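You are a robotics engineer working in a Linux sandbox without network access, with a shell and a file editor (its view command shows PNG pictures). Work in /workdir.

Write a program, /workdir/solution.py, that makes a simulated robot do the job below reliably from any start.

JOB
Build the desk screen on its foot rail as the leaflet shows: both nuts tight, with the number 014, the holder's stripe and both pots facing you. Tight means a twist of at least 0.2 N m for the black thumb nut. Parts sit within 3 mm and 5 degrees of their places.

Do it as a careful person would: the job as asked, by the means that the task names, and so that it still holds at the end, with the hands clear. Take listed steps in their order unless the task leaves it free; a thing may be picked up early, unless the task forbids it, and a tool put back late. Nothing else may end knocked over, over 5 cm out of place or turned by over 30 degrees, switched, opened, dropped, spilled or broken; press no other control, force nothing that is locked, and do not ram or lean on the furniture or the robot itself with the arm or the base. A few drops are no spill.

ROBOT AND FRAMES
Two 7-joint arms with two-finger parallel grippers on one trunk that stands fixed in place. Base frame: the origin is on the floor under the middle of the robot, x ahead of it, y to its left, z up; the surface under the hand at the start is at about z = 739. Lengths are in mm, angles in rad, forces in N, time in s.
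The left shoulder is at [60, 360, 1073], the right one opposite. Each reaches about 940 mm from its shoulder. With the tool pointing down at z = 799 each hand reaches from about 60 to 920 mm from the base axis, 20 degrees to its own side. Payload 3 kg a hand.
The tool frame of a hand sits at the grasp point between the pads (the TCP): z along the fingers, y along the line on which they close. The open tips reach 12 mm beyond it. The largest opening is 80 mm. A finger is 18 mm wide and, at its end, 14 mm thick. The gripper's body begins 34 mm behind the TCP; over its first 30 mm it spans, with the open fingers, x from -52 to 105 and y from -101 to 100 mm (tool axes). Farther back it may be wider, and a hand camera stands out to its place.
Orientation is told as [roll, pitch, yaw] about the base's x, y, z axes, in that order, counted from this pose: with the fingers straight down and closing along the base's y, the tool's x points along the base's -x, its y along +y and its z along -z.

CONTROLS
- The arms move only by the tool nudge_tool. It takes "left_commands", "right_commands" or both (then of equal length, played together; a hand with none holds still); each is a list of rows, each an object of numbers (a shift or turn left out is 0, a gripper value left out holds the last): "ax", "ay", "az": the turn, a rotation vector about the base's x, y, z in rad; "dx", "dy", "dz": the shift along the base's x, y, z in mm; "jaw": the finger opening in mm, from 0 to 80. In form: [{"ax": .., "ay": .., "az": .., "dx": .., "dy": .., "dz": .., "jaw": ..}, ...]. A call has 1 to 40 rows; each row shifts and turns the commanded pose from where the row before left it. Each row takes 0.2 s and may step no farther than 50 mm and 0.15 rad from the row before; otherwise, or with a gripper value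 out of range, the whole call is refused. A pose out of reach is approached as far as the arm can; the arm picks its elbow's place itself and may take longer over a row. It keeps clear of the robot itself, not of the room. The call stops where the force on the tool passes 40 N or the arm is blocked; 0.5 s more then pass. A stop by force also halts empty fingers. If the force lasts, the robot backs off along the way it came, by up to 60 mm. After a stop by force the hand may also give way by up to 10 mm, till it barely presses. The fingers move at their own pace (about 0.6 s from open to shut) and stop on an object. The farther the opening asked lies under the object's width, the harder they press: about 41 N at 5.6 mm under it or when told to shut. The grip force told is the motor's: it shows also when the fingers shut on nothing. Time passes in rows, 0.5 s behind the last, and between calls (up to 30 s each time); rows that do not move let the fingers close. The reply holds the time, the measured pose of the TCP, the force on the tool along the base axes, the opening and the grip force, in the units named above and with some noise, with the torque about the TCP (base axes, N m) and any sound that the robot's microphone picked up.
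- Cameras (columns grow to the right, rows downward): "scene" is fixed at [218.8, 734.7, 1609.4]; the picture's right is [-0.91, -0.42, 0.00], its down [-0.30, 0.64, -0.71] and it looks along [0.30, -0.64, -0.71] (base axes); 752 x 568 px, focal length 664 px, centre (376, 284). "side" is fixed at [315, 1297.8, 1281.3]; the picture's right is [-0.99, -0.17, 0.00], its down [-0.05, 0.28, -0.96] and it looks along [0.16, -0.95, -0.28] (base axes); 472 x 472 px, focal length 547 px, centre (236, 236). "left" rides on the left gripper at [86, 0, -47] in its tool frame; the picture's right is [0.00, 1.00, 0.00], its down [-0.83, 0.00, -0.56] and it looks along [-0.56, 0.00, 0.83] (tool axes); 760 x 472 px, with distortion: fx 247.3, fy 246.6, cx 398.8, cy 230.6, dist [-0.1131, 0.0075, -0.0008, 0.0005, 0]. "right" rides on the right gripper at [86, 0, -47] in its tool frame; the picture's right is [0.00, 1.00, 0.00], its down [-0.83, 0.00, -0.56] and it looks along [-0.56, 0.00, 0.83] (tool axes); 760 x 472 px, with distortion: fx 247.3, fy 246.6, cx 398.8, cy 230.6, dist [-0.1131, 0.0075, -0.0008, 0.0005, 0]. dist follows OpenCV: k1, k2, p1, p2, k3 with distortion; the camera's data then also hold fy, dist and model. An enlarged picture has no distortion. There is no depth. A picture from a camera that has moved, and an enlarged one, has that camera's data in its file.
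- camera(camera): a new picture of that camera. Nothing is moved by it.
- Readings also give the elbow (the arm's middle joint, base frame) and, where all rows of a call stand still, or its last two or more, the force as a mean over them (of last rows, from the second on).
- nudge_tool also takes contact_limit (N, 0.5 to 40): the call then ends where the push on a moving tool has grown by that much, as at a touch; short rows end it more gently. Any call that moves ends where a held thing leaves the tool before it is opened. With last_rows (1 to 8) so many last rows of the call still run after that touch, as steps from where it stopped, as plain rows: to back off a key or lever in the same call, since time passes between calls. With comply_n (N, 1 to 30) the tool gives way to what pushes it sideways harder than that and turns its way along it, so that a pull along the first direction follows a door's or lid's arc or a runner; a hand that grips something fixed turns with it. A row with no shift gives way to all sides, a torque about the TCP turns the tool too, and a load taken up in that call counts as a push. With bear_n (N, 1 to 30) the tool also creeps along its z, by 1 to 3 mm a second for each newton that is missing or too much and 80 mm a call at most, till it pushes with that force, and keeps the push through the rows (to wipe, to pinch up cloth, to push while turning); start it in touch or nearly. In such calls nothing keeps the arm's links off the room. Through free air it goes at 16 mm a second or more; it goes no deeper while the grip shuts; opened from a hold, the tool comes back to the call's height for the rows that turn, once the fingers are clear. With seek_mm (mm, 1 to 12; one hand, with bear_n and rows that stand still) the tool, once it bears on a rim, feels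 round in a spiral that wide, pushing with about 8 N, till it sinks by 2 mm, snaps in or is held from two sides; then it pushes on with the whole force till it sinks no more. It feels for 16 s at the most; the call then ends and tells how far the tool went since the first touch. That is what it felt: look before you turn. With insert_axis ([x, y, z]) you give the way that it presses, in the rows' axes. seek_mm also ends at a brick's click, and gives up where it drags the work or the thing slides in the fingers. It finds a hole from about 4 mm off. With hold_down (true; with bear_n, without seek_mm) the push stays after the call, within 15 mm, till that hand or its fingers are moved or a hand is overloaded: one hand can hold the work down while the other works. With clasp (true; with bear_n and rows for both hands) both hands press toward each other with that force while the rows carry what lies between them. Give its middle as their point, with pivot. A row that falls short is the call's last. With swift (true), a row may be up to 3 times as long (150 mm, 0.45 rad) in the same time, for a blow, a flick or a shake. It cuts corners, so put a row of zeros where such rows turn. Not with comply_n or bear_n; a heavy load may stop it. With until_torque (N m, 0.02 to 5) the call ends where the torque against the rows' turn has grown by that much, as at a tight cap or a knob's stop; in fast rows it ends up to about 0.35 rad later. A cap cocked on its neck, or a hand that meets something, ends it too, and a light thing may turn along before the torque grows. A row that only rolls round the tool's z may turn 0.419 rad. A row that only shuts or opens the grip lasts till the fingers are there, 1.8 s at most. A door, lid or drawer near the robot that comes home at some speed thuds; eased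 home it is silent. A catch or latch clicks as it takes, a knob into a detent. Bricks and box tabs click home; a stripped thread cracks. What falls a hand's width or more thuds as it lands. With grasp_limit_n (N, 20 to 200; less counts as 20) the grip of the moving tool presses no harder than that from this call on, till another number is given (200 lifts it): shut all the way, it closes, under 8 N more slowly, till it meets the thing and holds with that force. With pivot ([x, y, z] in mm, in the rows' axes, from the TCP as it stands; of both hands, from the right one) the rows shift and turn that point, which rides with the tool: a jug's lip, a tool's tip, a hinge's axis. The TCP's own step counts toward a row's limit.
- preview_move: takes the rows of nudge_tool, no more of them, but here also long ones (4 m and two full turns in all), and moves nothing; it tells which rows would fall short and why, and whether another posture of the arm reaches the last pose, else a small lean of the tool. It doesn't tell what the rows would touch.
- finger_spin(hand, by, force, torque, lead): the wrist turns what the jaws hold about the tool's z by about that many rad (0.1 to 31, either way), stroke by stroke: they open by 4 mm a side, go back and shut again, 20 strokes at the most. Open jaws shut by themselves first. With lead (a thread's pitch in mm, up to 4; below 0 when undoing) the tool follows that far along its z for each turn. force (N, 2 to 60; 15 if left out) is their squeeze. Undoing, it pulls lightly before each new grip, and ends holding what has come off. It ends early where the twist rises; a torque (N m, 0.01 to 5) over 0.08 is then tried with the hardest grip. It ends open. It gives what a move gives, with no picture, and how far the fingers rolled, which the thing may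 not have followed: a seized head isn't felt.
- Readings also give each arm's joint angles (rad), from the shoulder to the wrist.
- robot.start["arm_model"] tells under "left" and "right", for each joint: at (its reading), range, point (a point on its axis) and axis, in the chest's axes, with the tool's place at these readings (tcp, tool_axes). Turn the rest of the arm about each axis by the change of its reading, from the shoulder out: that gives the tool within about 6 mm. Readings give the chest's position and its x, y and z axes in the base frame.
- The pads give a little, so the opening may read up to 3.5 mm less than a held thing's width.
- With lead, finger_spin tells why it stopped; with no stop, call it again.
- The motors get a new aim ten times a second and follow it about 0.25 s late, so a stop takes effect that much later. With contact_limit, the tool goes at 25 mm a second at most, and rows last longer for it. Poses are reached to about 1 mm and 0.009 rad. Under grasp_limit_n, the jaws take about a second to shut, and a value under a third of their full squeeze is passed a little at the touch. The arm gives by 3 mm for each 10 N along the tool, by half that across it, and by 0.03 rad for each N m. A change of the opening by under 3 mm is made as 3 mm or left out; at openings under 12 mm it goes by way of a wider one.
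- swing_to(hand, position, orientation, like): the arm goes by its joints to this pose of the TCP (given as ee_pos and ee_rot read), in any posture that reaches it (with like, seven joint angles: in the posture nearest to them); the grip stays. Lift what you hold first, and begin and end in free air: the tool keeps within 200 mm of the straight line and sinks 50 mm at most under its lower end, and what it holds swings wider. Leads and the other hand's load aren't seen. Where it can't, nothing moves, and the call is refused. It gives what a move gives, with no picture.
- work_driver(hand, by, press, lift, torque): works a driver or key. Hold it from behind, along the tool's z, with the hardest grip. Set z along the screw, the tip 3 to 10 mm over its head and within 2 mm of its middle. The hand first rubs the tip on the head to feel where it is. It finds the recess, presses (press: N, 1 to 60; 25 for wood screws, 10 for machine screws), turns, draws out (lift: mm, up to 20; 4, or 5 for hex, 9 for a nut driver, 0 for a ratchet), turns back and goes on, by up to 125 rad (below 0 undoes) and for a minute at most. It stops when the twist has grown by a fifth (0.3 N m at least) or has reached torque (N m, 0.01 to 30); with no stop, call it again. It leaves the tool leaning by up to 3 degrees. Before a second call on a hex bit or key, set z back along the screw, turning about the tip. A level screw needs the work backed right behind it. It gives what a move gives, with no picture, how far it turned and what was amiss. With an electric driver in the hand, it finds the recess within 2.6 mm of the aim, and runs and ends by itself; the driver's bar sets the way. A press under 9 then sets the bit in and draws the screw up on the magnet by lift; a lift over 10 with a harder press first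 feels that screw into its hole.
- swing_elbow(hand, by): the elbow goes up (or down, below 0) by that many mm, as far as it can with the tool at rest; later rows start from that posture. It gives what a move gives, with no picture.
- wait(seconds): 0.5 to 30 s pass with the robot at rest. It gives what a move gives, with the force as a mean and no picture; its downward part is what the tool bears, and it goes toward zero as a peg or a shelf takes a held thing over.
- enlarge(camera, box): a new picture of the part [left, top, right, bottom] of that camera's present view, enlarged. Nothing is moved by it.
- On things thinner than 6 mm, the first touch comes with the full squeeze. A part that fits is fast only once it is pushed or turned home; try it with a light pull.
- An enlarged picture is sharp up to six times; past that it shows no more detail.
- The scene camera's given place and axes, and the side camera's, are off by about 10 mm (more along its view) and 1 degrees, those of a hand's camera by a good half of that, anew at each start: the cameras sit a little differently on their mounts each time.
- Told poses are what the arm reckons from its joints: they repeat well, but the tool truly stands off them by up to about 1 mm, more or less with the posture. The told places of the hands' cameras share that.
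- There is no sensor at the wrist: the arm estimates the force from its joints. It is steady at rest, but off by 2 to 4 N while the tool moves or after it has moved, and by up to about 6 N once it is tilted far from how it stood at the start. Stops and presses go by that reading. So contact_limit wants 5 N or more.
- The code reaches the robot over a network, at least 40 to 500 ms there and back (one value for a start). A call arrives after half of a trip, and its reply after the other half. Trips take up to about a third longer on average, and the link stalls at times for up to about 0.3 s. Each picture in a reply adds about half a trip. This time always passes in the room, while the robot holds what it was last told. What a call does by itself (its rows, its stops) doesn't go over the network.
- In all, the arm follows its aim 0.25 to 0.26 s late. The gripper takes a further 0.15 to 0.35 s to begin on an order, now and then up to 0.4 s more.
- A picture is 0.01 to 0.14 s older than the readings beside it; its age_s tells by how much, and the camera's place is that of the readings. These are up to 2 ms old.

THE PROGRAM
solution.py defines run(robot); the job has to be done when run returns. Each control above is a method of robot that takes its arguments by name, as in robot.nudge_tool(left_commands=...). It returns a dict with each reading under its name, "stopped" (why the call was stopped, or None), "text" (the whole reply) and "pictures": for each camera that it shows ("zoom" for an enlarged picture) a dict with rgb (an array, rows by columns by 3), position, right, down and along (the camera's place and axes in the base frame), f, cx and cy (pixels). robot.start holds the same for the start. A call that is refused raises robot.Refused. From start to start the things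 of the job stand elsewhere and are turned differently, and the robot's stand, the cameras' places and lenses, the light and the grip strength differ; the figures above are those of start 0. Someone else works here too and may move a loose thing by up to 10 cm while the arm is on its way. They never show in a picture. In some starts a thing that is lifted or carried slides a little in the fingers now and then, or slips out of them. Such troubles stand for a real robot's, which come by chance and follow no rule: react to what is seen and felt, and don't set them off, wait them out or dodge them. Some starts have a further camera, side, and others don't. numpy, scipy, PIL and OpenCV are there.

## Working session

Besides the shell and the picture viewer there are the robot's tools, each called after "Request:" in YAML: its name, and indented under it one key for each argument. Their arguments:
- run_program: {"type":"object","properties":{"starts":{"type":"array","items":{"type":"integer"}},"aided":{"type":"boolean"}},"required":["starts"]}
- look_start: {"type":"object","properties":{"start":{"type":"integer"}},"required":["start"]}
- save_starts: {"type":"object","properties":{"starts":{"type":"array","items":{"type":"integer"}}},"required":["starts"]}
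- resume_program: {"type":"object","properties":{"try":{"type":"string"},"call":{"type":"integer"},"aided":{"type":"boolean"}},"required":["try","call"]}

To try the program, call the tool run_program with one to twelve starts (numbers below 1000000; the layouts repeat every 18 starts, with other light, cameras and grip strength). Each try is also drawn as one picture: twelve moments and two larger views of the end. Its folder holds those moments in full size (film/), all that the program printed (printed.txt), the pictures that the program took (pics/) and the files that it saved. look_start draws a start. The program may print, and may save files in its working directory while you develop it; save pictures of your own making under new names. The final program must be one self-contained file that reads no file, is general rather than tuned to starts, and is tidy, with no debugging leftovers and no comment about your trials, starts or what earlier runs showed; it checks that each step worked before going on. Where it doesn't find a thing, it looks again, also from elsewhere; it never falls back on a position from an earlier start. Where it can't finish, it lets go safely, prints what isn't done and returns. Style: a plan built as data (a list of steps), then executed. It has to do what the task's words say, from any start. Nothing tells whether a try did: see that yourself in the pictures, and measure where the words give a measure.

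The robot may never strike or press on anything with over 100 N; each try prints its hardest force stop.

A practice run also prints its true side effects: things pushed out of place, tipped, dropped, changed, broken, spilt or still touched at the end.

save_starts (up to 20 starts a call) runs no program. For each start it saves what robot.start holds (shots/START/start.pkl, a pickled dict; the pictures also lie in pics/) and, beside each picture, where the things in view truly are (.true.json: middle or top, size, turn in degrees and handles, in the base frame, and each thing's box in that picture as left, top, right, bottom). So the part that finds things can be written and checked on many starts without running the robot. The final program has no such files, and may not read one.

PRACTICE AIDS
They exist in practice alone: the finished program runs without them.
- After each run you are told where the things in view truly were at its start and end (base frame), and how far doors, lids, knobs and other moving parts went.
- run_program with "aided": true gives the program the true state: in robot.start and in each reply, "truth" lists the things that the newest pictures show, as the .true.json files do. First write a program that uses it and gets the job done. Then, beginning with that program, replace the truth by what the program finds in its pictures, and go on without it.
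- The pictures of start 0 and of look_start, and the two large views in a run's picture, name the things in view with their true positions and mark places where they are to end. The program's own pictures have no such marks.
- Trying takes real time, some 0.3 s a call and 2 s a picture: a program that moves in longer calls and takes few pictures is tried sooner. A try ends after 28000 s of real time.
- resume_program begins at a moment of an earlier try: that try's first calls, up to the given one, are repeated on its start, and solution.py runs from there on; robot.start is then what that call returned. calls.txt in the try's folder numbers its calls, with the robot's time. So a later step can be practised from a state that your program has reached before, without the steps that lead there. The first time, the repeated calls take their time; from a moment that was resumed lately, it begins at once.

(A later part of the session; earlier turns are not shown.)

Request:
run_program:
  starts: [79,80,81,82,83,84,85,86,87,88,89,90]

```text
start 79: the program ran to its end; ended at 2461 s after 1204 calls; force stops 0; side effects: none; picture: runs/034_start79/film.png
truly, at the start (base frame, mm): grooved post middle [668.0, -155.0, 865.0], turned 157.0 degrees; grooved post middle [469.0, -454.0, 865.0], turned 123.0 degrees; cloth panel middle [440.0, 449.0, 792.0], turned 14.0 degrees; cloth panel middle [458.0, 377.0, 792.0], turned 14.0 degrees; pocket rail middle [471.0, 62.0, 749.0], turned -77.0 degrees; green pen cup middle [671.0, -42.0, 773.0], turned 46.0 degrees; orange clip caddy middle [808.0, -96.0, 754.0], turned -142.0 degrees; top rail middle [395.0, -14.0, 741.0], turned -80.0 degrees; blue number holder middle [364.0, -183.0, 753.0],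 turned -83.0 degrees; figure zero tile middle [306.0, 93.0, 765.0], turned -84.0 degrees; figure one tile middle [313.0, 29.0, 765.0], turned -84.0 degrees; figure four tile middle [298.0, 161.0, 765.0], turned -84.0 degrees; black thumb nut middle [521.0, -180.0, 742.0], turned 79.0 degrees; black thumb nut middle [642.0, -459.0, 742.0], turned 162.0 degrees; desk screen leaflet middle [784.0, 419.0, 866.0], turned -81.0 degrees; panel stand middle [449.0, 413.0, 750.0], turned -76.0 degrees
truly, at the end (base frame, mm): grooved post middle [619.0, -187.0, 882.0], turned -81.0 degrees; grooved post middle [538.0, 239.0, 882.0], turned 98.0 degrees; cloth panel middle [578.0, 26.0, 933.0], turned -79.0 degrees; cloth panel middle [578.0, 26.0, 801.0], turned -79.0 degrees; pocket rail middle [573.0, 25.0, 867.0], turned -79.0 degrees; green pen cup middle [563.0, -84.0, 837.0], turned -79.0 degrees; orange clip caddy middle [522.0, 123.0, 857.0], turned -79.0 degrees; top rail middle [579.0, 27.0, 992.0], turned -79.0 degrees; blue number holder middle [580.0, 27.0, 1002.0], turned -79.0 degrees; figure zero tile middle [572.0, 68.0, 1031.0], turned -79.0 degrees; figure one tile middle [580.0, 28.0, 1031.0], turned -79.0 degrees; figure four tile middle [588.0, -14.0, 1031.0], turned -79.0 degrees; black thumb nut middle [619.0, -187.0, 1008.0], turned 67.0 degrees; black thumb nut middle [538.0, 239.0, 1008.0], turned 123.0 degrees
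lower panel: the cup isn't under the hand
The desk screen is built.

start 80: the program ran to its end; ended at 2058 s after 1026 calls; force stops 0; side effects: none; picture: runs/034_start80/film.png
truly, at the start (base frame, mm): grooved post middle [528.0, -131.0, 871.0], turned 175.0 degrees; grooved post middle [610.0, -328.0, 871.0], turned 56.0 degrees; cloth panel middle [659.0, 442.0, 803.0], turned 2.0 degrees; cloth panel middle [661.0, 372.0, 803.0], turned 2.0 degrees; pocket rail middle [762.0, -14.0, 763.0], turned -111.0 degrees; green pen cup middle [814.0, -312.0, 786.0], turned 111.0 degrees; orange clip caddy middle [579.0, -21.0, 767.0], turned -104.0 degrees; top rail middle [513.0, 81.0, 755.0], turned -96.0 degrees; blue number holder middle [652.0, 130.0, 762.0], turned -106.0 degrees; figure zero tile middle [475.0, 232.0, 778.0], turned -94.0 degrees; figure one tile middle [471.0, 173.0, 778.0], turned -94.0 degrees; figure four tile middle [479.0, 296.0, 778.0], turned -94.0 degrees; black thumb nut middle [530.0, -303.0, 756.0], turned 163.0 degrees; black thumb nut middle [440.0, -152.0, 756.0], turned -156.0 degrees; tile stand middle [475.0, 232.0, 756.0], turned -94.0 degrees; panel stand middle [660.0, 407.0, 764.0], turned -88.0 degrees
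truly, at the end (base frame, mm): grooved post middle [714.0, 263.0, 887.0], turned 81.0 degrees; grooved post middle [670.0, -141.0, 887.0], turned 81.0 degrees; cloth panel middle [692.0, 61.0, 811.0], turned -96.0 degrees; cloth panel middle [691.0, 61.0, 935.0], turned -96.0 degrees; pocket rail middle [686.0, 61.0, 873.0], turned -96.0 degrees; green pen cup middle [648.0, -35.0, 845.0], turned -96.0 degrees; orange clip caddy middle [668.0, 162.0, 864.0], turned -96.0 degrees; top rail middle [691.0, 62.0, 990.0], turned -96.0 degrees; blue number holder middle [692.0, 61.0, 999.0], turned -96.0 degrees; figure zero tile middle [695.0, 101.0, 1027.0], turned -96.0 degrees; figure one tile middle [692.0, 62.0, 1027.0], turned -96.0 degrees; figure four tile middle [688.0, 21.0, 1027.0], turned -96.0 degrees; black thumb nut middle [669.0, -140.0, 1005.0], turned 105.0 degrees; black thumb nut middle [714.0, 263.0, 1005.0], turned 82.0 degrees
The desk screen is built.

start 81: the program ran to its end; ended at 2660 s after 1274 calls; force stops 0; side effects: none; picture: runs/034_start81/film.png
truly, at the start (base frame, mm): grooved post middle [564.0, -303.0, 870.0], turned -89.0 degrees; grooved post middle [686.0, -196.0, 870.0], turned -24.0 degrees; cloth panel middle [515.0, 560.0, 802.0], turned 20.0 degrees; cloth panel middle [539.0, 495.0, 802.0], turned 20.0 degrees; pocket rail middle [579.0, 3.0, 762.0], turned 98.0 degrees; green pen cup middle [721.0, 116.0, 784.0], turned 96.0 degrees; orange clip caddy middle [861.0, -287.0, 766.0], turned 155.0 degrees; top rail middle [483.0, 166.0, 754.0], turned -82.0 degrees; blue number holder middle [423.0, 46.0, 765.0], turned -90.0 degrees; figure zero tile middle [370.0, 291.0, 777.0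], turned -67.0 degrees; figure one tile middle [393.0, 237.0, 777.0], turned -67.0 degrees; figure four tile middle [345.0, 351.0, 777.0], turned -67.0 degrees; black thumb nut middle [655.0, -269.0, 755.0], turned -80.0 degrees; black thumb nut middle [444.0, -81.0, 755.0], turned 75.0 degrees; tile stand middle [370.0, 291.0, 754.0], turned -67.0 degrees; holder rest middle [409.0, 69.0, 755.0], turned -84.0 degrees
truly, at the end (base frame, mm): grooved post middle [587.0, 384.0, 886.0], turned -82.0 degrees; grooved post middle [664.0, -14.0, 886.0], turned 99.0 degrees; cloth panel middle [626.0, 185.0, 810.0], turned -79.0 degrees; cloth panel middle [625.0, 185.0, 934.0], turned -79.0 degrees; pocket rail middle [620.0, 184.0, 872.0], turned -79.0 degrees; green pen cup middle [612.0, 81.0, 844.0], turned -79.0 degrees; orange clip caddy middle [572.0, 275.0, 862.0], turned -79.0 degrees; top rail middle [626.0, 185.0, 989.0], turned -79.0 degrees; blue number holder middle [625.0, 184.0, 998.0], turned -79.0 degrees; figure zero tile middle [618.0, 223.0, 1025.0], turned -78.0 degrees; figure one tile middle [625.0, 185.0, 1025.0], turned -78.0 degrees; figure four tile middle [633.0, 145.0, 1025.0], turned -79.0 degrees; black thumb nut middle [664.0, -14.0, 1003.0], turned 178.0 degrees; black thumb nut middle [587.0, 384.0, 1003.0], turned -58.0 degrees
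upper panel: the cup isn't under the hand
upper panel: the left arm stopped: fell short
upper panel: the left arm stopped: fell short
upper panel: the fingers have missed the cup
The desk screen is built.

start 82: the program ran to its end; ended at 2132 s after 1046 calls; force stops 0; side effects: none; picture: runs/034_start82/film.png
truly, at the start (base frame, mm): grooved post middle [516.0, -326.0, 867.0], turned -53.0 degrees; grooved post middle [644.0, -564.0, 757.0], turned -1.0 degrees; cloth panel middle [640.0, 466.0, 799.0], turned -13.0 degrees; cloth panel middle [625.0, 399.0, 799.0], turned -13.0 degrees; pocket rail middle [747.0, 33.0, 760.0], turned -76.0 degrees; green pen cup middle [557.0, -247.0, 782.0], turned 119.0 degrees; orange clip caddy middle [902.0, -117.0, 764.0], turned 69.0 degrees; top rail middle [551.0, 75.0, 752.0], turned -101.0 degrees; blue number holder middle [440.0, -190.0, 763.0], turned 96.0 degrees; figure zero tile middle [451.0, 132.0, 774.0], turned -87.0 degrees; figure one tile middle [454.0, 73.0, 774.0], turned -87.0 degrees; figure four tile middle [449.0, 196.0, 774.0], turned -87.0 degrees; black thumb nut middle [747.0, -217.0, 753.0], turned 77.0 degrees; black thumb nut middle [517.0, -405.0, 753.0], turned 38.0 degrees; post board middle [666.0, -356.0, 760.0], turned -89.0 degrees; tile stand middle [451.0, 132.0, 752.0], turned -87.0 degrees
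truly, at the end (base frame, mm): grooved post middle [670.0, 239.0, 882.0], turned -95.0 degrees; grooved post middle [656.0, -162.0, 882.0], turned 86.0 degrees; cloth panel middle [662.0, 39.0, 930.0], turned -92.0 degrees; cloth panel middle [663.0, 38.0, 807.0], turned -92.0 degrees; pocket rail middle [657.0, 39.0, 869.0], turned -92.0 degrees; green pen cup middle [626.0, -58.0, 841.0], turned -92.0 degrees; orange clip caddy middle [631.0, 138.0, 859.0], turned -92.0 degrees; top rail middle [662.0, 39.0, 984.0], turned 88.0 degrees; blue number holder middle [663.0, 38.0, 993.0], turned -92.0 degrees; figure zero tile middle [664.0, 77.0, 1020.0], turned -92.0 degrees; figure one tile middle [663.0, 39.0, 1020.0], turned -92.0 degrees; figure four tile middle [662.0, -2.0, 1020.0], turned -92.0 degrees; black thumb nut middle [656.0, -162.0, 999.0], turned -157.0 degrees; black thumb nut middle [670.0, 239.0, 999.0], turned -120.0 degrees
The desk screen is built.

start 83: the program ran to its end; ended at 2424 s after 1145 calls; force stops 0; side effects: none; picture: runs/034_start83/film.png
truly, at the start (base frame, mm): grooved post middle [764.0, -197.0, 866.0], turned 0.0 degrees; grooved post middle [525.0, -430.0, 866.0], turned 53.0 degrees; cloth panel middle [688.0, 333.0, 797.0], turned -14.0 degrees; cloth panel middle [671.0, 265.0, 797.0], turned -14.0 degrees; pocket rail middle [621.0, -26.0, 756.0], turned -96.0 degrees; green pen cup middle [869.0, -136.0, 779.0], turned 46.0 degrees; orange clip caddy middle [444.0, -376.0, 760.0], turned -20.0 degrees; top rail middle [517.0, -51.0, 748.0], turned -92.0 degrees; blue number holder middle [399.0, -179.0, 753.0], turned -97.0 degrees; figure zero tile middle [452.0, 58.0, 772.0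], turned -99.0 degrees; figure one tile middle [442.0, -2.0, 772.0], turned -99.0 degrees; figure four tile middle [462.0, 123.0, 772.0], turned -99.0 degrees; black thumb nut middle [617.0, -288.0, 749.0], turned 37.0 degrees; black thumb nut middle [551.0, -348.0, 749.0], turned -86.0 degrees; post board middle [714.0, -401.0, 756.0], turned -94.0 degrees; holder rest middle [446.0, -131.0, 749.0], turned -94.0 degrees
truly, at the end (base frame, mm): grooved post middle [681.0, -245.0, 883.0], turned 84.0 degrees; grooved post middle [710.0, 167.0, 883.0], turned 83.0 degrees; cloth panel middle [695.0, -39.0, 805.0], turned -94.0 degrees; cloth panel middle [695.0, -39.0, 932.0], turned -94.0 degrees; pocket rail middle [690.0, -38.0, 868.0], turned -94.0 degrees; green pen cup middle [654.0, -137.0, 840.0], turned -94.0 degrees; orange clip caddy middle [667.0, 65.0, 859.0], turned -94.0 degrees; top rail middle [695.0, -38.0, 987.0], turned -94.0 degrees; blue number holder middle [696.0, -39.0, 997.0], turned -94.0 degrees; figure zero tile middle [698.0, 1.0, 1025.0], turned -94.0 degrees; figure one tile middle [696.0, -37.0, 1025.0], turned -95.0 degrees; figure four tile middle [692.0, -79.0, 1025.0], turned -94.0 degrees; black thumb nut middle [681.0, -245.0, 1002.0], turned 8.0 degrees; black thumb nut middle [710.0, 167.0, 1002.0], turned 169.0 degrees
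The desk screen is built.

start 84: the program ran to its end; ended at 1925 s after 923 calls; force stops 0; side effects: none; picture: runs/034_start84/film.png
truly, at the start (base frame, mm): grooved post middle [585.0, -218.0, 864.0], turned 109.0 degrees; grooved post middle [671.0, -431.0, 864.0], turned -164.0 degrees; cloth panel middle [564.0, 461.0, 800.0], turned 12.0 degrees; cloth panel middle [578.0, 397.0, 800.0], turned 12.0 degrees; pocket rail middle [546.0, 57.0, 763.0], turned 89.0 degrees; green pen cup middle [617.0, -42.0, 784.0], turned -91.0 degrees; orange clip caddy middle [420.0, -289.0, 766.0], turned 88.0 degrees; top rail middle [486.0, 8.0, 755.0], turned -93.0 degrees; blue number holder middle [384.0, -104.0, 761.0], turned 87.0 degrees; figure zero tile middle [417.0, 121.0, 777.0], turned -81.0 degrees; figure one tile middle [425.0, 65.0, 777.0], turned -81.0 degrees; figure four tile middle [407.0, 181.0, 777.0], turned -81.0 degrees; black thumb nut middle [495.0, -386.0, 756.0], turned 45.0 degrees; black thumb nut middle [692.0, -102.0, 756.0], turned -108.0 degrees; post board middle [706.0, -333.0, 763.0], turned -90.0 degrees; holder rest middle [420.0, -82.0, 756.0], turned -90.0 degrees
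truly, at the end (base frame, mm): grooved post middle [664.0, 218.0, 879.0], turned 87.0 degrees; grooved post middle [662.0, -164.0, 879.0], turned -92.0 degrees; cloth panel middle [663.0, 27.0, 924.0], turned -90.0 degrees; cloth panel middle [663.0, 27.0, 808.0], turned -90.0 degrees; pocket rail middle [658.0, 27.0, 866.0], turned -90.0 degrees; green pen cup middle [631.0, -67.0, 840.0], turned -90.0 degrees; orange clip caddy middle [630.0, 121.0, 857.0], turned -90.0 degrees; top rail middle [663.0, 28.0, 976.0], turned -90.0 degrees; blue number holder middle [663.0, 27.0, 985.0], turned -90.0 degrees; figure zero tile middle [664.0, 64.0, 1010.0], turned -90.0 degrees; figure one tile middle [663.0, 28.0, 1010.0], turned -90.0 degrees; figure four tile middle [663.0, -10.0, 1010.0], turned -90.0 degrees; black thumb nut middle [664.0, 218.0, 990.0], turned -78.0 degrees; black thumb nut middle [662.0, -163.0, 990.0], turned 48.0 degrees
The desk screen is built.

start 85: the program ran to its end; ended at 2252 s after 1246 calls; force stops 1, the hardest at 40 N; side effects: none; picture: runs/034_start85/film.png
truly, at the start (base frame, mm): grooved post middle [343.0, -213.0, 870.0], turned 173.0 degrees; grooved post middle [666.0, -37.0, 870.0], turned 0.0 degrees; cloth panel middle [461.0, 529.0, 799.0], turned 10.0 degrees; cloth panel middle [473.0, 458.0, 799.0], turned 10.0 degrees; pocket rail middle [425.0, 77.0, 758.0], turned -81.0 degrees; green pen cup middle [491.0, -193.0, 781.0], turned -15.0 degrees; orange clip caddy middle [550.0, -388.0, 762.0], turned -95.0 degrees; top rail middle [679.0, 142.0, 749.0], turned -81.0 degrees; blue number holder middle [335.0, -64.0, 759.0], turned -91.0 degrees; figure zero tile middle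 [289.0, 266.0, 773.0], turned -92.0 degrees; figure one tile middle [288.0, 204.0, 773.0], turned -92.0 degrees; figure four tile middle [291.0, 333.0, 773.0], turned -92.0 degrees; black thumb nut middle [623.0, 95.0, 750.0], turned 90.0 degrees; black thumb nut middle [512.0, -283.0, 750.0], turned 30.0 degrees; post board middle [640.0, -225.0, 758.0], turned -84.0 degrees; desk screen leaflet middle [789.0, 544.0, 880.0], turned -85.0 degrees
truly, at the end (base frame, mm): grooved post middle [579.0, -82.0, 886.0], turned -86.0 degrees; grooved post middle [533.0, 337.0, 886.0], turned -86.0 degrees; cloth panel middle [556.0, 127.0, 807.0], turned -84.0 degrees; cloth panel middle [556.0, 128.0, 936.0], turned -84.0 degrees; pocket rail middle [550.0, 127.0, 872.0], turned -84.0 degrees; green pen cup middle [533.0, 22.0, 843.0], turned -84.0 degrees; orange clip caddy middle [509.0, 226.0, 862.0], turned -84.0 degrees; top rail middle [555.0, 127.0, 993.0], turned 96.0 degrees; blue number holder middle [555.0, 128.0, 1003.0], turned -84.0 degrees; figure zero tile middle [552.0, 168.0, 1031.0], turned -85.0 degrees; figure one tile middle [555.0, 129.0, 1031.0], turned -84.0 degrees; figure four tile middle [559.0, 87.0, 1031.0], turned -84.0 degrees; black thumb nut middle [579.0, -82.0, 1008.0], turned -161.0 degrees; black thumb nut middle [533.0, 337.0, 1008.0], turned -127.0 degrees
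pocket rail: the pocket rail has slipped out of the fingers
top rail: the top rail has slipped out of the fingers
The desk screen is built.

start 86: the program ran to its end; ended at 1917 s after 1014 calls; force stops 0; side effects: none; picture: runs/034_start86/film.png
truly, at the start (base frame, mm): grooved post middle [784.0, -135.0, 861.0], turned -171.0 degrees; grooved post middle [655.0, -337.0, 861.0], turned 36.0 degrees; cloth panel middle [431.0, 480.0, 791.0], turned 22.0 degrees; cloth panel middle [459.0, 414.0, 791.0], turned 22.0 degrees; pocket rail middle [516.0, 66.0, 750.0], turned -74.0 degrees; green pen cup middle [735.0, 135.0, 773.0], turned 8.0 degrees; orange clip caddy middle [481.0, -289.0, 754.0], turned 142.0 degrees; top rail middle [454.0, -1.0, 742.0], turned -79.0 degrees; blue number holder middle [414.0, -121.0, 754.0], turned -81.0 degrees; figure zero tile middle [363.0, 130.0, 765.0], turned -77.0 degrees; figure one tile middle [377.0, 70.0, 765.0], turned -77.0 degrees; figure four tile middle [348.0, 194.0, 765.0], turned -77.0 degrees; black thumb nut middle [639.0, -414.0, 743.0], turned -153.0 degrees; black thumb nut middle [579.0, -316.0, 743.0], turned -127.0 degrees; holder rest middle [414.0, -121.0, 743.0], turned -81.0 degrees; tile stand middle [363.0, 130.0, 742.0], turned -77.0 degrees
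truly, at the end (base frame, mm): grooved post middle [640.0, -114.0, 877.0], turned -78.0 degrees; grooved post middle [544.0, 292.0, 877.0], turned 100.0 degrees; cloth panel middle [592.0, 89.0, 927.0], turned -77.0 degrees; cloth panel middle [592.0, 89.0, 800.0], turned -77.0 degrees; pocket rail middle [586.0, 88.0, 863.0], turned -77.0 degrees; green pen cup middle [582.0, -17.0, 835.0], turned -77.0 degrees; orange clip caddy middle [533.0, 180.0, 854.0], turned -77.0 degrees; top rail middle [592.0, 89.0, 983.0], turned -77.0 degrees; blue number holder middle [592.0, 89.0, 993.0], turned -77.0 degrees; figure zero tile middle [583.0, 129.0, 1021.0], turned -77.0 degrees; figure one tile middle [592.0, 90.0, 1021.0], turned -77.0 degrees; figure four tile middle [601.0, 50.0, 1021.0], turned -77.0 degrees; black thumb nut middle [544.0, 292.0, 999.0], turned -79.0 degrees; black thumb nut middle [640.0, -114.0, 999.0], turned -44.0 degrees
The desk screen is built.

start 87: the program ran to its end; ended at 2064 s after 1086 calls; force stops 0; side effects: none; picture: runs/034_start87/film.png
truly, at the start (base frame, mm): grooved post middle [684.0, -270.0, 868.0], turned -3.0 degrees; grooved post middle [723.0, -363.0, 868.0], turned 87.0 degrees; cloth panel middle [522.0, 513.0, 797.0], turned 19.0 degrees; cloth panel middle [545.0, 444.0, 797.0], turned 19.0 degrees; pocket rail middle [483.0, 109.0, 755.0], turned -85.0 degrees; green pen cup middle [531.0, -189.0, 779.0], turned -49.0 degrees; orange clip caddy middle [714.0, -142.0, 759.0], turned -168.0 degrees; top rail middle [434.0, 37.0, 747.0], turned -85.0 degrees; blue number holder middle [366.0, -145.0, 756.0], turned -111.0 degrees; figure zero tile middle [363.0, 164.0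, 771.0], turned -80.0 degrees; figure one tile middle [374.0, 102.0, 771.0], turned -80.0 degrees; figure four tile middle [352.0, 230.0, 771.0], turned -80.0 degrees; black thumb nut middle [440.0, -261.0, 748.0], turned 78.0 degrees; black thumb nut middle [551.0, -67.0, 748.0], turned 25.0 degrees; tile stand middle [363.0, 164.0, 747.0], turned -80.0 degrees; panel stand middle [533.0, 478.0, 756.0], turned -71.0 degrees
truly, at the end (base frame, mm): grooved post middle [619.0, -120.0, 885.0], turned 95.0 degrees; grooved post middle [583.0, 305.0, 885.0], turned 95.0 degrees; cloth panel middle [601.0, 92.0, 806.0], turned -85.0 degrees; cloth panel middle [471.0, 127.0, 756.0], turned -73.0 degrees; pocket rail middle [595.0, 92.0, 871.0], turned -85.0 degrees; green pen cup middle [520.0, -203.0, 779.0], turned -29.0 degrees; orange clip caddy middle [716.0, -209.0, 759.0], turned -169.0 degrees; top rail middle [431.0, 36.0, 747.0], turned -84.0 degrees; blue number holder middle [366.0, -145.0, 756.0], turned -111.0 degrees; figure zero tile middle [363.0, 164.0, 771.0], turned -80.0 degrees; figure one tile middle [374.0, 102.0, 771.0], turned -80.0 degrees; figure four tile middle [352.0, 230.0, 771.0], turned -80.0 degrees; black thumb nut middle [440.0, -261.0, 748.0], turned 78.0 degrees; black thumb nut middle [555.0, -144.0, 748.0], turned 44.0 degrees
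right post: the caddy isn't where it was
top rail: the top rail isn't where it was
top rail: no top rail is in sight
top rail: no top rail is in sight
top rail: no top rail is in sight
top rail: no top rail is in sight
top rail: no top rail is in sight
top rail: no top rail is in sight
top rail: no top rail is in sight
top rail: no top rail is in sight
Not done: top rail, left nut, right nut, holder, tile 0, tile 1, tile 4, caddy, cup

start 88: the program ran to its end; ended at 2104 s after 1080 calls; force stops 0; side effects: none; picture: runs/034_start88/film.png
truly, at the start (base frame, mm): grooved post middle [914.0, -351.0, 755.0], turned -45.0 degrees; grooved post middle [646.0, -374.0, 854.0], turned -9.0 degrees; cloth panel middle [477.0, 503.0, 791.0], turned 13.0 degrees; cloth panel middle [491.0, 440.0, 791.0], turned 13.0 degrees; pocket rail middle [595.0, 193.0, 754.0], turned -69.0 degrees; green pen cup middle [548.0, -264.0, 774.0], turned 61.0 degrees; orange clip caddy middle [680.0, -278.0, 757.0], turned -100.0 degrees; top rail middle [511.0, 49.0, 746.0], turned -76.0 degrees; blue number holder middle [476.0, -106.0, 757.0], turned -71.0 degrees; figure zero tile middle [423.0, 106.0, 768.0], turned -66.0 degrees; figure one tile middle [446.0, 55.0, 768.0], turned -66.0 degrees; figure four tile middle [399.0, 161.0, 768.0], turned -66.0 degrees; black thumb nut middle [846.0, 37.0, 747.0], turned -163.0 degrees; black thumb nut middle [826.0, -382.0, 747.0], turned -74.0 degrees; post board middle [788.0, -181.0, 754.0], turned -98.0 degrees; panel stand middle [484.0, 471.0, 755.0], turned -77.0 degrees
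truly, at the end (base frame, mm): grooved post middle [732.0, -74.0, 869.0], turned -76.0 degrees; grooved post middle [634.0, 292.0, 869.0], turned 103.0 degrees; cloth panel middle [683.0, 109.0, 914.0], turned -75.0 degrees; cloth panel middle [683.0, 109.0, 799.0], turned -75.0 degrees; pocket rail middle [678.0, 108.0, 856.0], turned -75.0 degrees; green pen cup middle [677.0, 12.0, 830.0], turned -75.0 degrees; orange clip caddy middle [628.0, 189.0, 847.0], turned -75.0 degrees; top rail middle [683.0, 109.0, 965.0], turned -75.0 degrees; blue number holder middle [684.0, 109.0, 974.0], turned -74.0 degrees; figure zero tile middle [674.0, 144.0, 999.0], turned -74.0 degrees; figure one tile middle [684.0, 110.0, 999.0], turned -74.0 degrees; figure four tile middle [694.0, 73.0, 999.0], turned -74.0 degrees; black thumb nut middle [634.0, 292.0, 979.0], turned 39.0 degrees; black thumb nut middle [732.0, -74.0, 979.0], turned -111.0 degrees
The desk screen is built.

start 89: the program ran to its end; ended at 2595 s after 1109 calls; force stops 0; side effects: none; picture: runs/034_start89/film.png
truly, at the start (base frame, mm): grooved post middle [706.0, -221.0, 859.0], turned -57.0 degrees; grooved post middle [388.0, -232.0, 859.0], turned -20.0 degrees; cloth panel middle [722.0, 354.0, 794.0], turned -26.0 degrees; cloth panel middle [693.0, 295.0, 794.0], turned -26.0 degrees; pocket rail middle [569.0, 62.0, 756.0], turned -111.0 degrees; green pen cup middle [505.0, -432.0, 777.0], turned -62.0 degrees; orange clip caddy middle [387.0, -334.0, 760.0], turned -81.0 degrees; top rail middle [471.0, 8.0, 748.0], turned -106.0 degrees; blue number holder middle [395.0, -4.0, 759.0], turned -110.0 degrees; figure zero tile middle [449.0, 178.0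, 770.0], turned -103.0 degrees; figure one tile middle [436.0, 122.0, 770.0], turned -103.0 degrees; figure four tile middle [462.0, 237.0, 770.0], turned -103.0 degrees; black thumb nut middle [443.0, -254.0, 749.0], turned 134.0 degrees; black thumb nut middle [594.0, -152.0, 749.0], turned 111.0 degrees; tile stand middle [449.0, 178.0, 749.0], turned -103.0 degrees; post board middle [610.0, -390.0, 756.0], turned -104.0 degrees
truly, at the end (base frame, mm): grooved post middle [606.0, -217.0, 874.0], turned -106.0 degrees; grooved post middle [701.0, 158.0, 874.0], turned -107.0 degrees; cloth panel middle [654.0, -30.0, 802.0], turned -104.0 degrees; cloth panel middle [653.0, -29.0, 920.0], turned -104.0 degrees; pocket rail middle [649.0, -28.0, 861.0], turned -104.0 degrees; green pen cup middle [600.0, -113.0, 834.0], turned -104.0 degrees; orange clip caddy middle [644.0, 70.0, 851.0], turned -104.0 degrees; top rail middle [654.0, -29.0, 972.0], turned -104.0 degrees; blue number holder middle [654.0, -30.0, 981.0], turned -104.0 degrees; figure zero tile middle [664.0, 7.0, 1007.0], turned -104.0 degrees; figure one tile middle [655.0, -29.0, 1007.0], turned -104.0 degrees; figure four tile middle [645.0, -67.0, 1007.0], turned -104.0 degrees; black thumb nut middle [701.0, 158.0, 986.0], turned 56.0 degrees; black thumb nut middle [606.0, -217.0, 986.0], turned 74.0 degrees
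The desk screen is built.

start 90: the program ran to its end; ended at 2783 s after 1280 calls; force stops 0; side effects: none; picture: runs/034_start90/film.png
truly, at the start (base frame, mm): grooved post middle [614.0, -480.0, 871.0], turned 180.0 degrees; grooved post middle [644.0, -410.0, 871.0], turned 63.0 degrees; cloth panel middle [607.0, 304.0, 798.0], turned 0.0 degrees; cloth panel middle [607.0, 229.0, 798.0], turned 0.0 degrees; pocket rail middle [448.0, -55.0, 755.0], turned -101.0 degrees; green pen cup middle [424.0, -415.0, 779.0], turned 70.0 degrees; orange clip caddy middle [717.0, -234.0, 759.0], turned -57.0 degrees; top rail middle [394.0, -66.0, 747.0], turned -101.0 degrees; blue number holder middle [487.0, -142.0, 752.0], turned -76.0 degrees; figure zero tile middle [349.0, 71.0, 771.0], turned -104.0 degrees; figure one tile middle [334.0, 9.0, 771.0], turned -104.0 degrees; figure four tile middle [366.0, 138.0, 771.0], turned -104.0 degrees; black thumb nut middle [456.0, -264.0, 748.0], turned -9.0 degrees; black thumb nut middle [606.0, -591.0, 748.0], turned 126.0 degrees; post board middle [534.0, -477.0, 755.0], turned -102.0 degrees; tile stand middle [349.0, 71.0, 747.0], turned -104.0 degrees
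truly, at the end (base frame, mm): grooved post middle [612.0, 97.0, 888.0], turned -105.0 degrees; grooved post middle [520.0, -328.0, 888.0], turned 77.0 degrees; cloth panel middle [566.0, -115.0, 807.0], turned -102.0 degrees; cloth panel middle [566.0, -115.0, 939.0], turned -102.0 degrees; pocket rail middle [560.0, -114.0, 873.0], turned -102.0 degrees; green pen cup middle [508.0, -212.0, 843.0], turned -102.0 degrees; orange clip caddy middle [551.0, -4.0, 863.0], turned -102.0 degrees; top rail middle [566.0, -114.0, 998.0], turned -102.0 degrees; blue number holder middle [567.0, -114.0, 1008.0], turned -102.0 degrees; figure zero tile middle [576.0, -72.0, 1037.0], turned -102.0 degrees; figure one tile middle [567.0, -113.0, 1037.0], turned -102.0 degrees; figure four tile middle [559.0, -155.0, 1037.0], turned -102.0 degrees; black thumb nut middle [520.0, -328.0, 1014.0], turned -119.0 degrees; black thumb nut middle [612.0, 97.0, 1014.0], turned 137.0 degrees
cup: the right hand finds no free way
cup: the right hand finds no free way
The desk screen is built.
```

```bash
cd /workdir; dev/lg 034_start87 "MOVE upper panel" 60; ls runs/034_start87 | head -100
```

```text
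[876 c465] study panel merit 0.70 [-0.7 1.7 0. 0. -0. 2.8] low 8.3 o029
[876 c465] CARRY upper panel: panel from [546. 443. 797.] left w12.5 tilt 0>0 at [0. 0. 83.] cost 3.3 SEAT
[895 c476] took w 12.5 F [-0.1 1.5 1.1] o030
[927 c496] sight off 101.0 shifts [0.2 -0.8 -0.2] [-0.9 0.9 -1.6] [1.8 -1.7 -0.4] o031
[962 c511] sight off 96.4 shifts [0.4 -0.8 -0.2] [-1.3 0.9 -1.3] [0.6 -0.5 -0.2] o032
[1000 c527] sight off 105.3 shifts [0.5 -1. -0.1] [-1. 0.7 -1.5] [1.6 -1.7 -0.5] o033
[1035 c537] hangs_back 1.2 o034
[1042 c539] slide_in True [1.5 -0.5 -2.6 -8.3 -4.1 2.4]
[1045 c541] left None F [-0.5 1.9 1.3] M [-220. -100. -10.] w 36.5 heard: thud
[1061 c550] study top rail merit 0.24 [1.9 4.9 -0. 0. -0. 17.1] low -0.0 o035
[1061 c550] PRINT top rail: the top rail isn't where it was
[1097 c576] survey o036 size 1.035 table 739.4 [True, True] tol!18 nut:56[441 -262] nut:45[556 -145] cup:32[519 -208] cay:34[717 -205] hor:48[367 -146] ti4:21[354 227] ti
[1139 c598] survey o037 size 1.035 table 739.4 [True, True] tol!18 nut:56[441 -262] nut:47[556 -145] cup:33[519 -208] cay:35[716 -205] hor:47[366 -146] ti4:21[353 227] ti
[1181 c620] survey o038 size 1.035 table 739.4 [True, True] tol!17 nut:55[441 -262] nut:43[556 -144] cup:33[519 -207] cay:34[716 -205] hor:46[366 -146] ti4:21[353 227] ti
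[1181 c620] PRINT top rail: no top rail is in sight
[1223 c642] survey o039 size 1.035 table 739.4 [True, True] tol!21 nut:59[441 -262] nut:45[555 -144] cup:35[518 -207] cay:34[715 -205] hor:44[366 -146] ti4:25[353 228] ti
[1264 c664] survey o040 size 1.035 table 739.4 [True, True] tol!18 nut:54[441 -262] nut:42[556 -144] cup:33[519 -207] cay:34[716 -205] hor:44[366 -146] ti4:22[353 227] ti
[1306 c686] survey o041 size 1.035 table 739.4 [True, True] tol!18 nut:55[441 -262] nut:46[556 -144] cup:33[519 -207] cay:34[716 -205] hor:46[366 -146] ti4:21[353 227] ti
[1306 c686] PRINT top rail: no top rail is in sight
[1351 c708] survey o042 size 1.035 table 739.4 [True, True] tol!20 nut:53[441 -262] nut:42[556 -144] cup:34[518 -207] cay:35[715 -205] hor:47[366 -146] ti4:26[353 227] ti
[1396 c730] survey o043 size 1.035 table 739.4 [True, True] tol!18 nut:57[441 -261] nut:47[556 -144] cup:34[518 -207] cay:37[716 -204] hor:44[366 -146] ti4:23[353 227] ti
[1441 c752] survey o044 size 1.035 table 739.4 [True, True] tol!20 nut:55[441 -261] nut:45[556 -144] cup:35[518 -207] cay:36[716 -205] hor:45[366 -146] ti4:24[353 227] ti
[1441 c752] PRINT top rail: no top rail is in sight
[1485 c774] survey o045 size 1.035 table 739.4 [True, True] tol!19 nut:55[441 -261] nut:46[556 -144] cup:35[518 -207] cay:37[716 -205] hor:46[366 -146] ti4:23[353 227] ti
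[1528 c796] survey o046 size 1.035 table 739.4 [True, True] tol!21 nut:56[441 -261] nut:45[555 -144] cup:35[518 -207] cay:37[716 -205] hor:48[366 -146] ti4:26[353 227] ti
[1568 c818] survey o047 size 1.035 table 739.4 [True, True] tol!19 nut:55[441 -261] nut:46[556 -144] cup:35[518 -207] cay:35[716 -205] hor:46[366 -146] ti4:23[353 227] ti
[1568 c818] PRINT top rail: no top rail is in sight
[1610 c840] survey o048 size 1.035 table 739.4 [True, True] tol!20 nut:55[441 -261] nut:48[555 -144] cup:35[518 -207] cay:36[716 -205] hor:44[366 -146] ti4:21[353 228] ti
[1652 c862] survey o049 size 1.035 table 739.4 [True, True] tol!18 nut:56[441 -261] nut:48[555 -144] cup:36[518 -207] cay:34[715 -205] hor:43[366 -146] ti4:20[352 228] ti
[1693 c884] survey o050 size 1.035 table 739.4 [True, True] tol!19 nut:51[441 -261] nut:47[556 -144] cup:36[518 -207] cay:35[716 -205] hor:48[366 -146] ti4:22[353 228] ti
[1693 c884] PRINT top rail: no top rail is in sight
[1735 c906] survey o051 size 1.035 table 739.4 [True, True] tol!19 nut:49[441 -261] nut:45[555 -144] cup:34[518 -207] cay:37[716 -205] hor:44[366 -146] ti4:26[352 227] ti
[1776 c928] survey o052 size 1.035 table 739.4 [True, True] tol!20 nut:53[441 -261] nut:43[555 -144] cup:34[518 -207] cay:35[716 -205] hor:44[366 -146] ti4:26[353 228] ti
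[1816 c950] survey o053 size 1.035 table 739.4 [True, True] tol!20 nut:55[441 -261] nut:45[555 -144] cup:35[518 -207] cay:35[716 -205] hor:47[366 -145] ti4:28[352 228] ti
[1816 c950] PRINT top rail: no top rail is in sight
[1858 c972] survey o054 size 1.035 table 739.4 [True, True] tol!18 nut:57[440 -261] nut:47[555 -144] cup:36[518 -207] cay:35[716 -205] hor:46[366 -146] ti4:26[352 228] ti
[1905 c998] survey o055 size 1.035 table 739.4 [True, True] tol!18 nut:54[441 -262] nut:42[556 -144] cup:34[518 -207] cay:35[716 -205] hor:43[366 -146] ti4:25[354 227] ti
[1945 c1020] survey o056 size 1.035 table 739.4 [True, True] tol!18 nut:55[441 -262] nut:44[555 -145] cup:33[518 -207] cay:32[715 -205] hor:43[366 -146] ti4:21[353 227] t
[1945 c1020] PRINT top rail: no top rail is in sight
[1985 c1042] survey o057 size 1.035 table 739.4 [True, True] tol!19 nut:54[441 -262] nut:41[556 -145] cup:34[519 -207] cay:35[716 -205] hor:46[366 -146] ti4:28[353 227] t
[2026 c1064] survey o058 size 1.035 table 739.4 [True, True] tol!19 nut:55[441 -262] nut:46[556 -144] cup:33[518 -207] cay:35[716 -205] hor:43[366 -146] ti4:23[353 227] t
[2064 c1086] survey o059 size 1.035 table 739.4 [True, True] tol!20 nut:56[441 -262] nut:46[556 -144] cup:33[518 -207] cay:34[715 -205] hor:44[366 -146] ti4:24[353 227] t
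[2064 c1086] PRINT top rail: no top rail is in sight
[2064 c1086] PRINT Not done: top rail, left nut, right nut, holder, tile 0, tile 1, tile 4, caddy, cup
[2064 c1086] END real 2430 cpu 626
calls.txt
film
film.png
final.pkl
first.pkl
log.txt
o000_survey.jpg
o000_survey.pkl
o001_studypost.jpg
o001_studypost.pkl
o002_prepost.jpg
o002_prepost.pkl
o003_sightpost.jpg
o003_sightpost.pkl
o004_hangpost.jpg
o004_hangpost.pkl
o005_studycaddy.jpg
o005_studycaddy.pkl
o006_survey.jpg
o006_survey.pkl
o007_studypost.jpg
o007_studypost.pkl
o008_prepost.jpg
o008_prepost.pkl
o009_sightpost.jpg
o009_sightpost.pkl
o010_hangpost.jpg
o010_hangpost.pkl
o011_studypocketrail.jpg
o011_studypocketrail.pkl
o012_prepocketrail.jpg
o012_prepocketrail.pkl
o013_studypanel.jpg
o013_studypanel.pkl
o014_prepanel.jpg
o014_prepanel.pkl
o015_sightpanel.jpg
o015_sightpanel.pkl
o016_sightpanel.jpg
o016_sightpanel.pkl
o017_hangpanel.jpg
o017_hangpanel.pkl
o018_sightpanel.jpg
o018_sightpanel.pkl
o019_sightpanel.jpg
o019_sightpanel.pkl
o020_sightpanel.jpg
o020_sightpanel.pkl
o021_hangpanel.jpg
o021_hangpanel.pkl
o022_sightpanel.jpg
o022_sightpanel.pkl
o023_sightpanel.jpg
o023_sightpanel.pkl
o024_hangpanel.jpg
o024_hangpanel.pkl
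o025_studypocketrail.jpg
o025_studypocketrail.pkl
o026_prepocketrail.jpg
o026_prepocketrail.pkl
o027_sightpocketrail.jpg
o027_sightpocketrail.pkl
o028_hangpocketrail.jpg
o028_hangpocketrail.pkl
o029_studypanel.jpg
o029_studypanel.pkl
o030_prepanel.jpg
o030_prepanel.pkl
o031_sightpanel.jpg
o031_sightpanel.pkl
o032_sightpanel.jpg
o032_sightpanel.pkl
o033_sightpanel.jpg
o033_sightpanel.pkl
o034_hangpanel.jpg
o034_hangpanel.pkl
o035_studytoprail.jpg
o035_studytoprail.pkl
o036_survey.jpg
o036_survey.pkl
o037_survey.jpg
o037_survey.pkl
o038_survey.jpg
o038_survey.pkl
o039_survey.jpg
o039_survey.pkl
o040_survey.jpg
o040_survey.pkl
o041_survey.jpg
o041_survey.pkl
o042_survey.jpg
o042_survey.pkl
o043_survey.jpg
o043_survey.pkl
o044_survey.jpg
o044_survey.pkl
o045_survey.jpg
o045_survey.pkl
o046_survey.jpg
o046_survey.pkl
```

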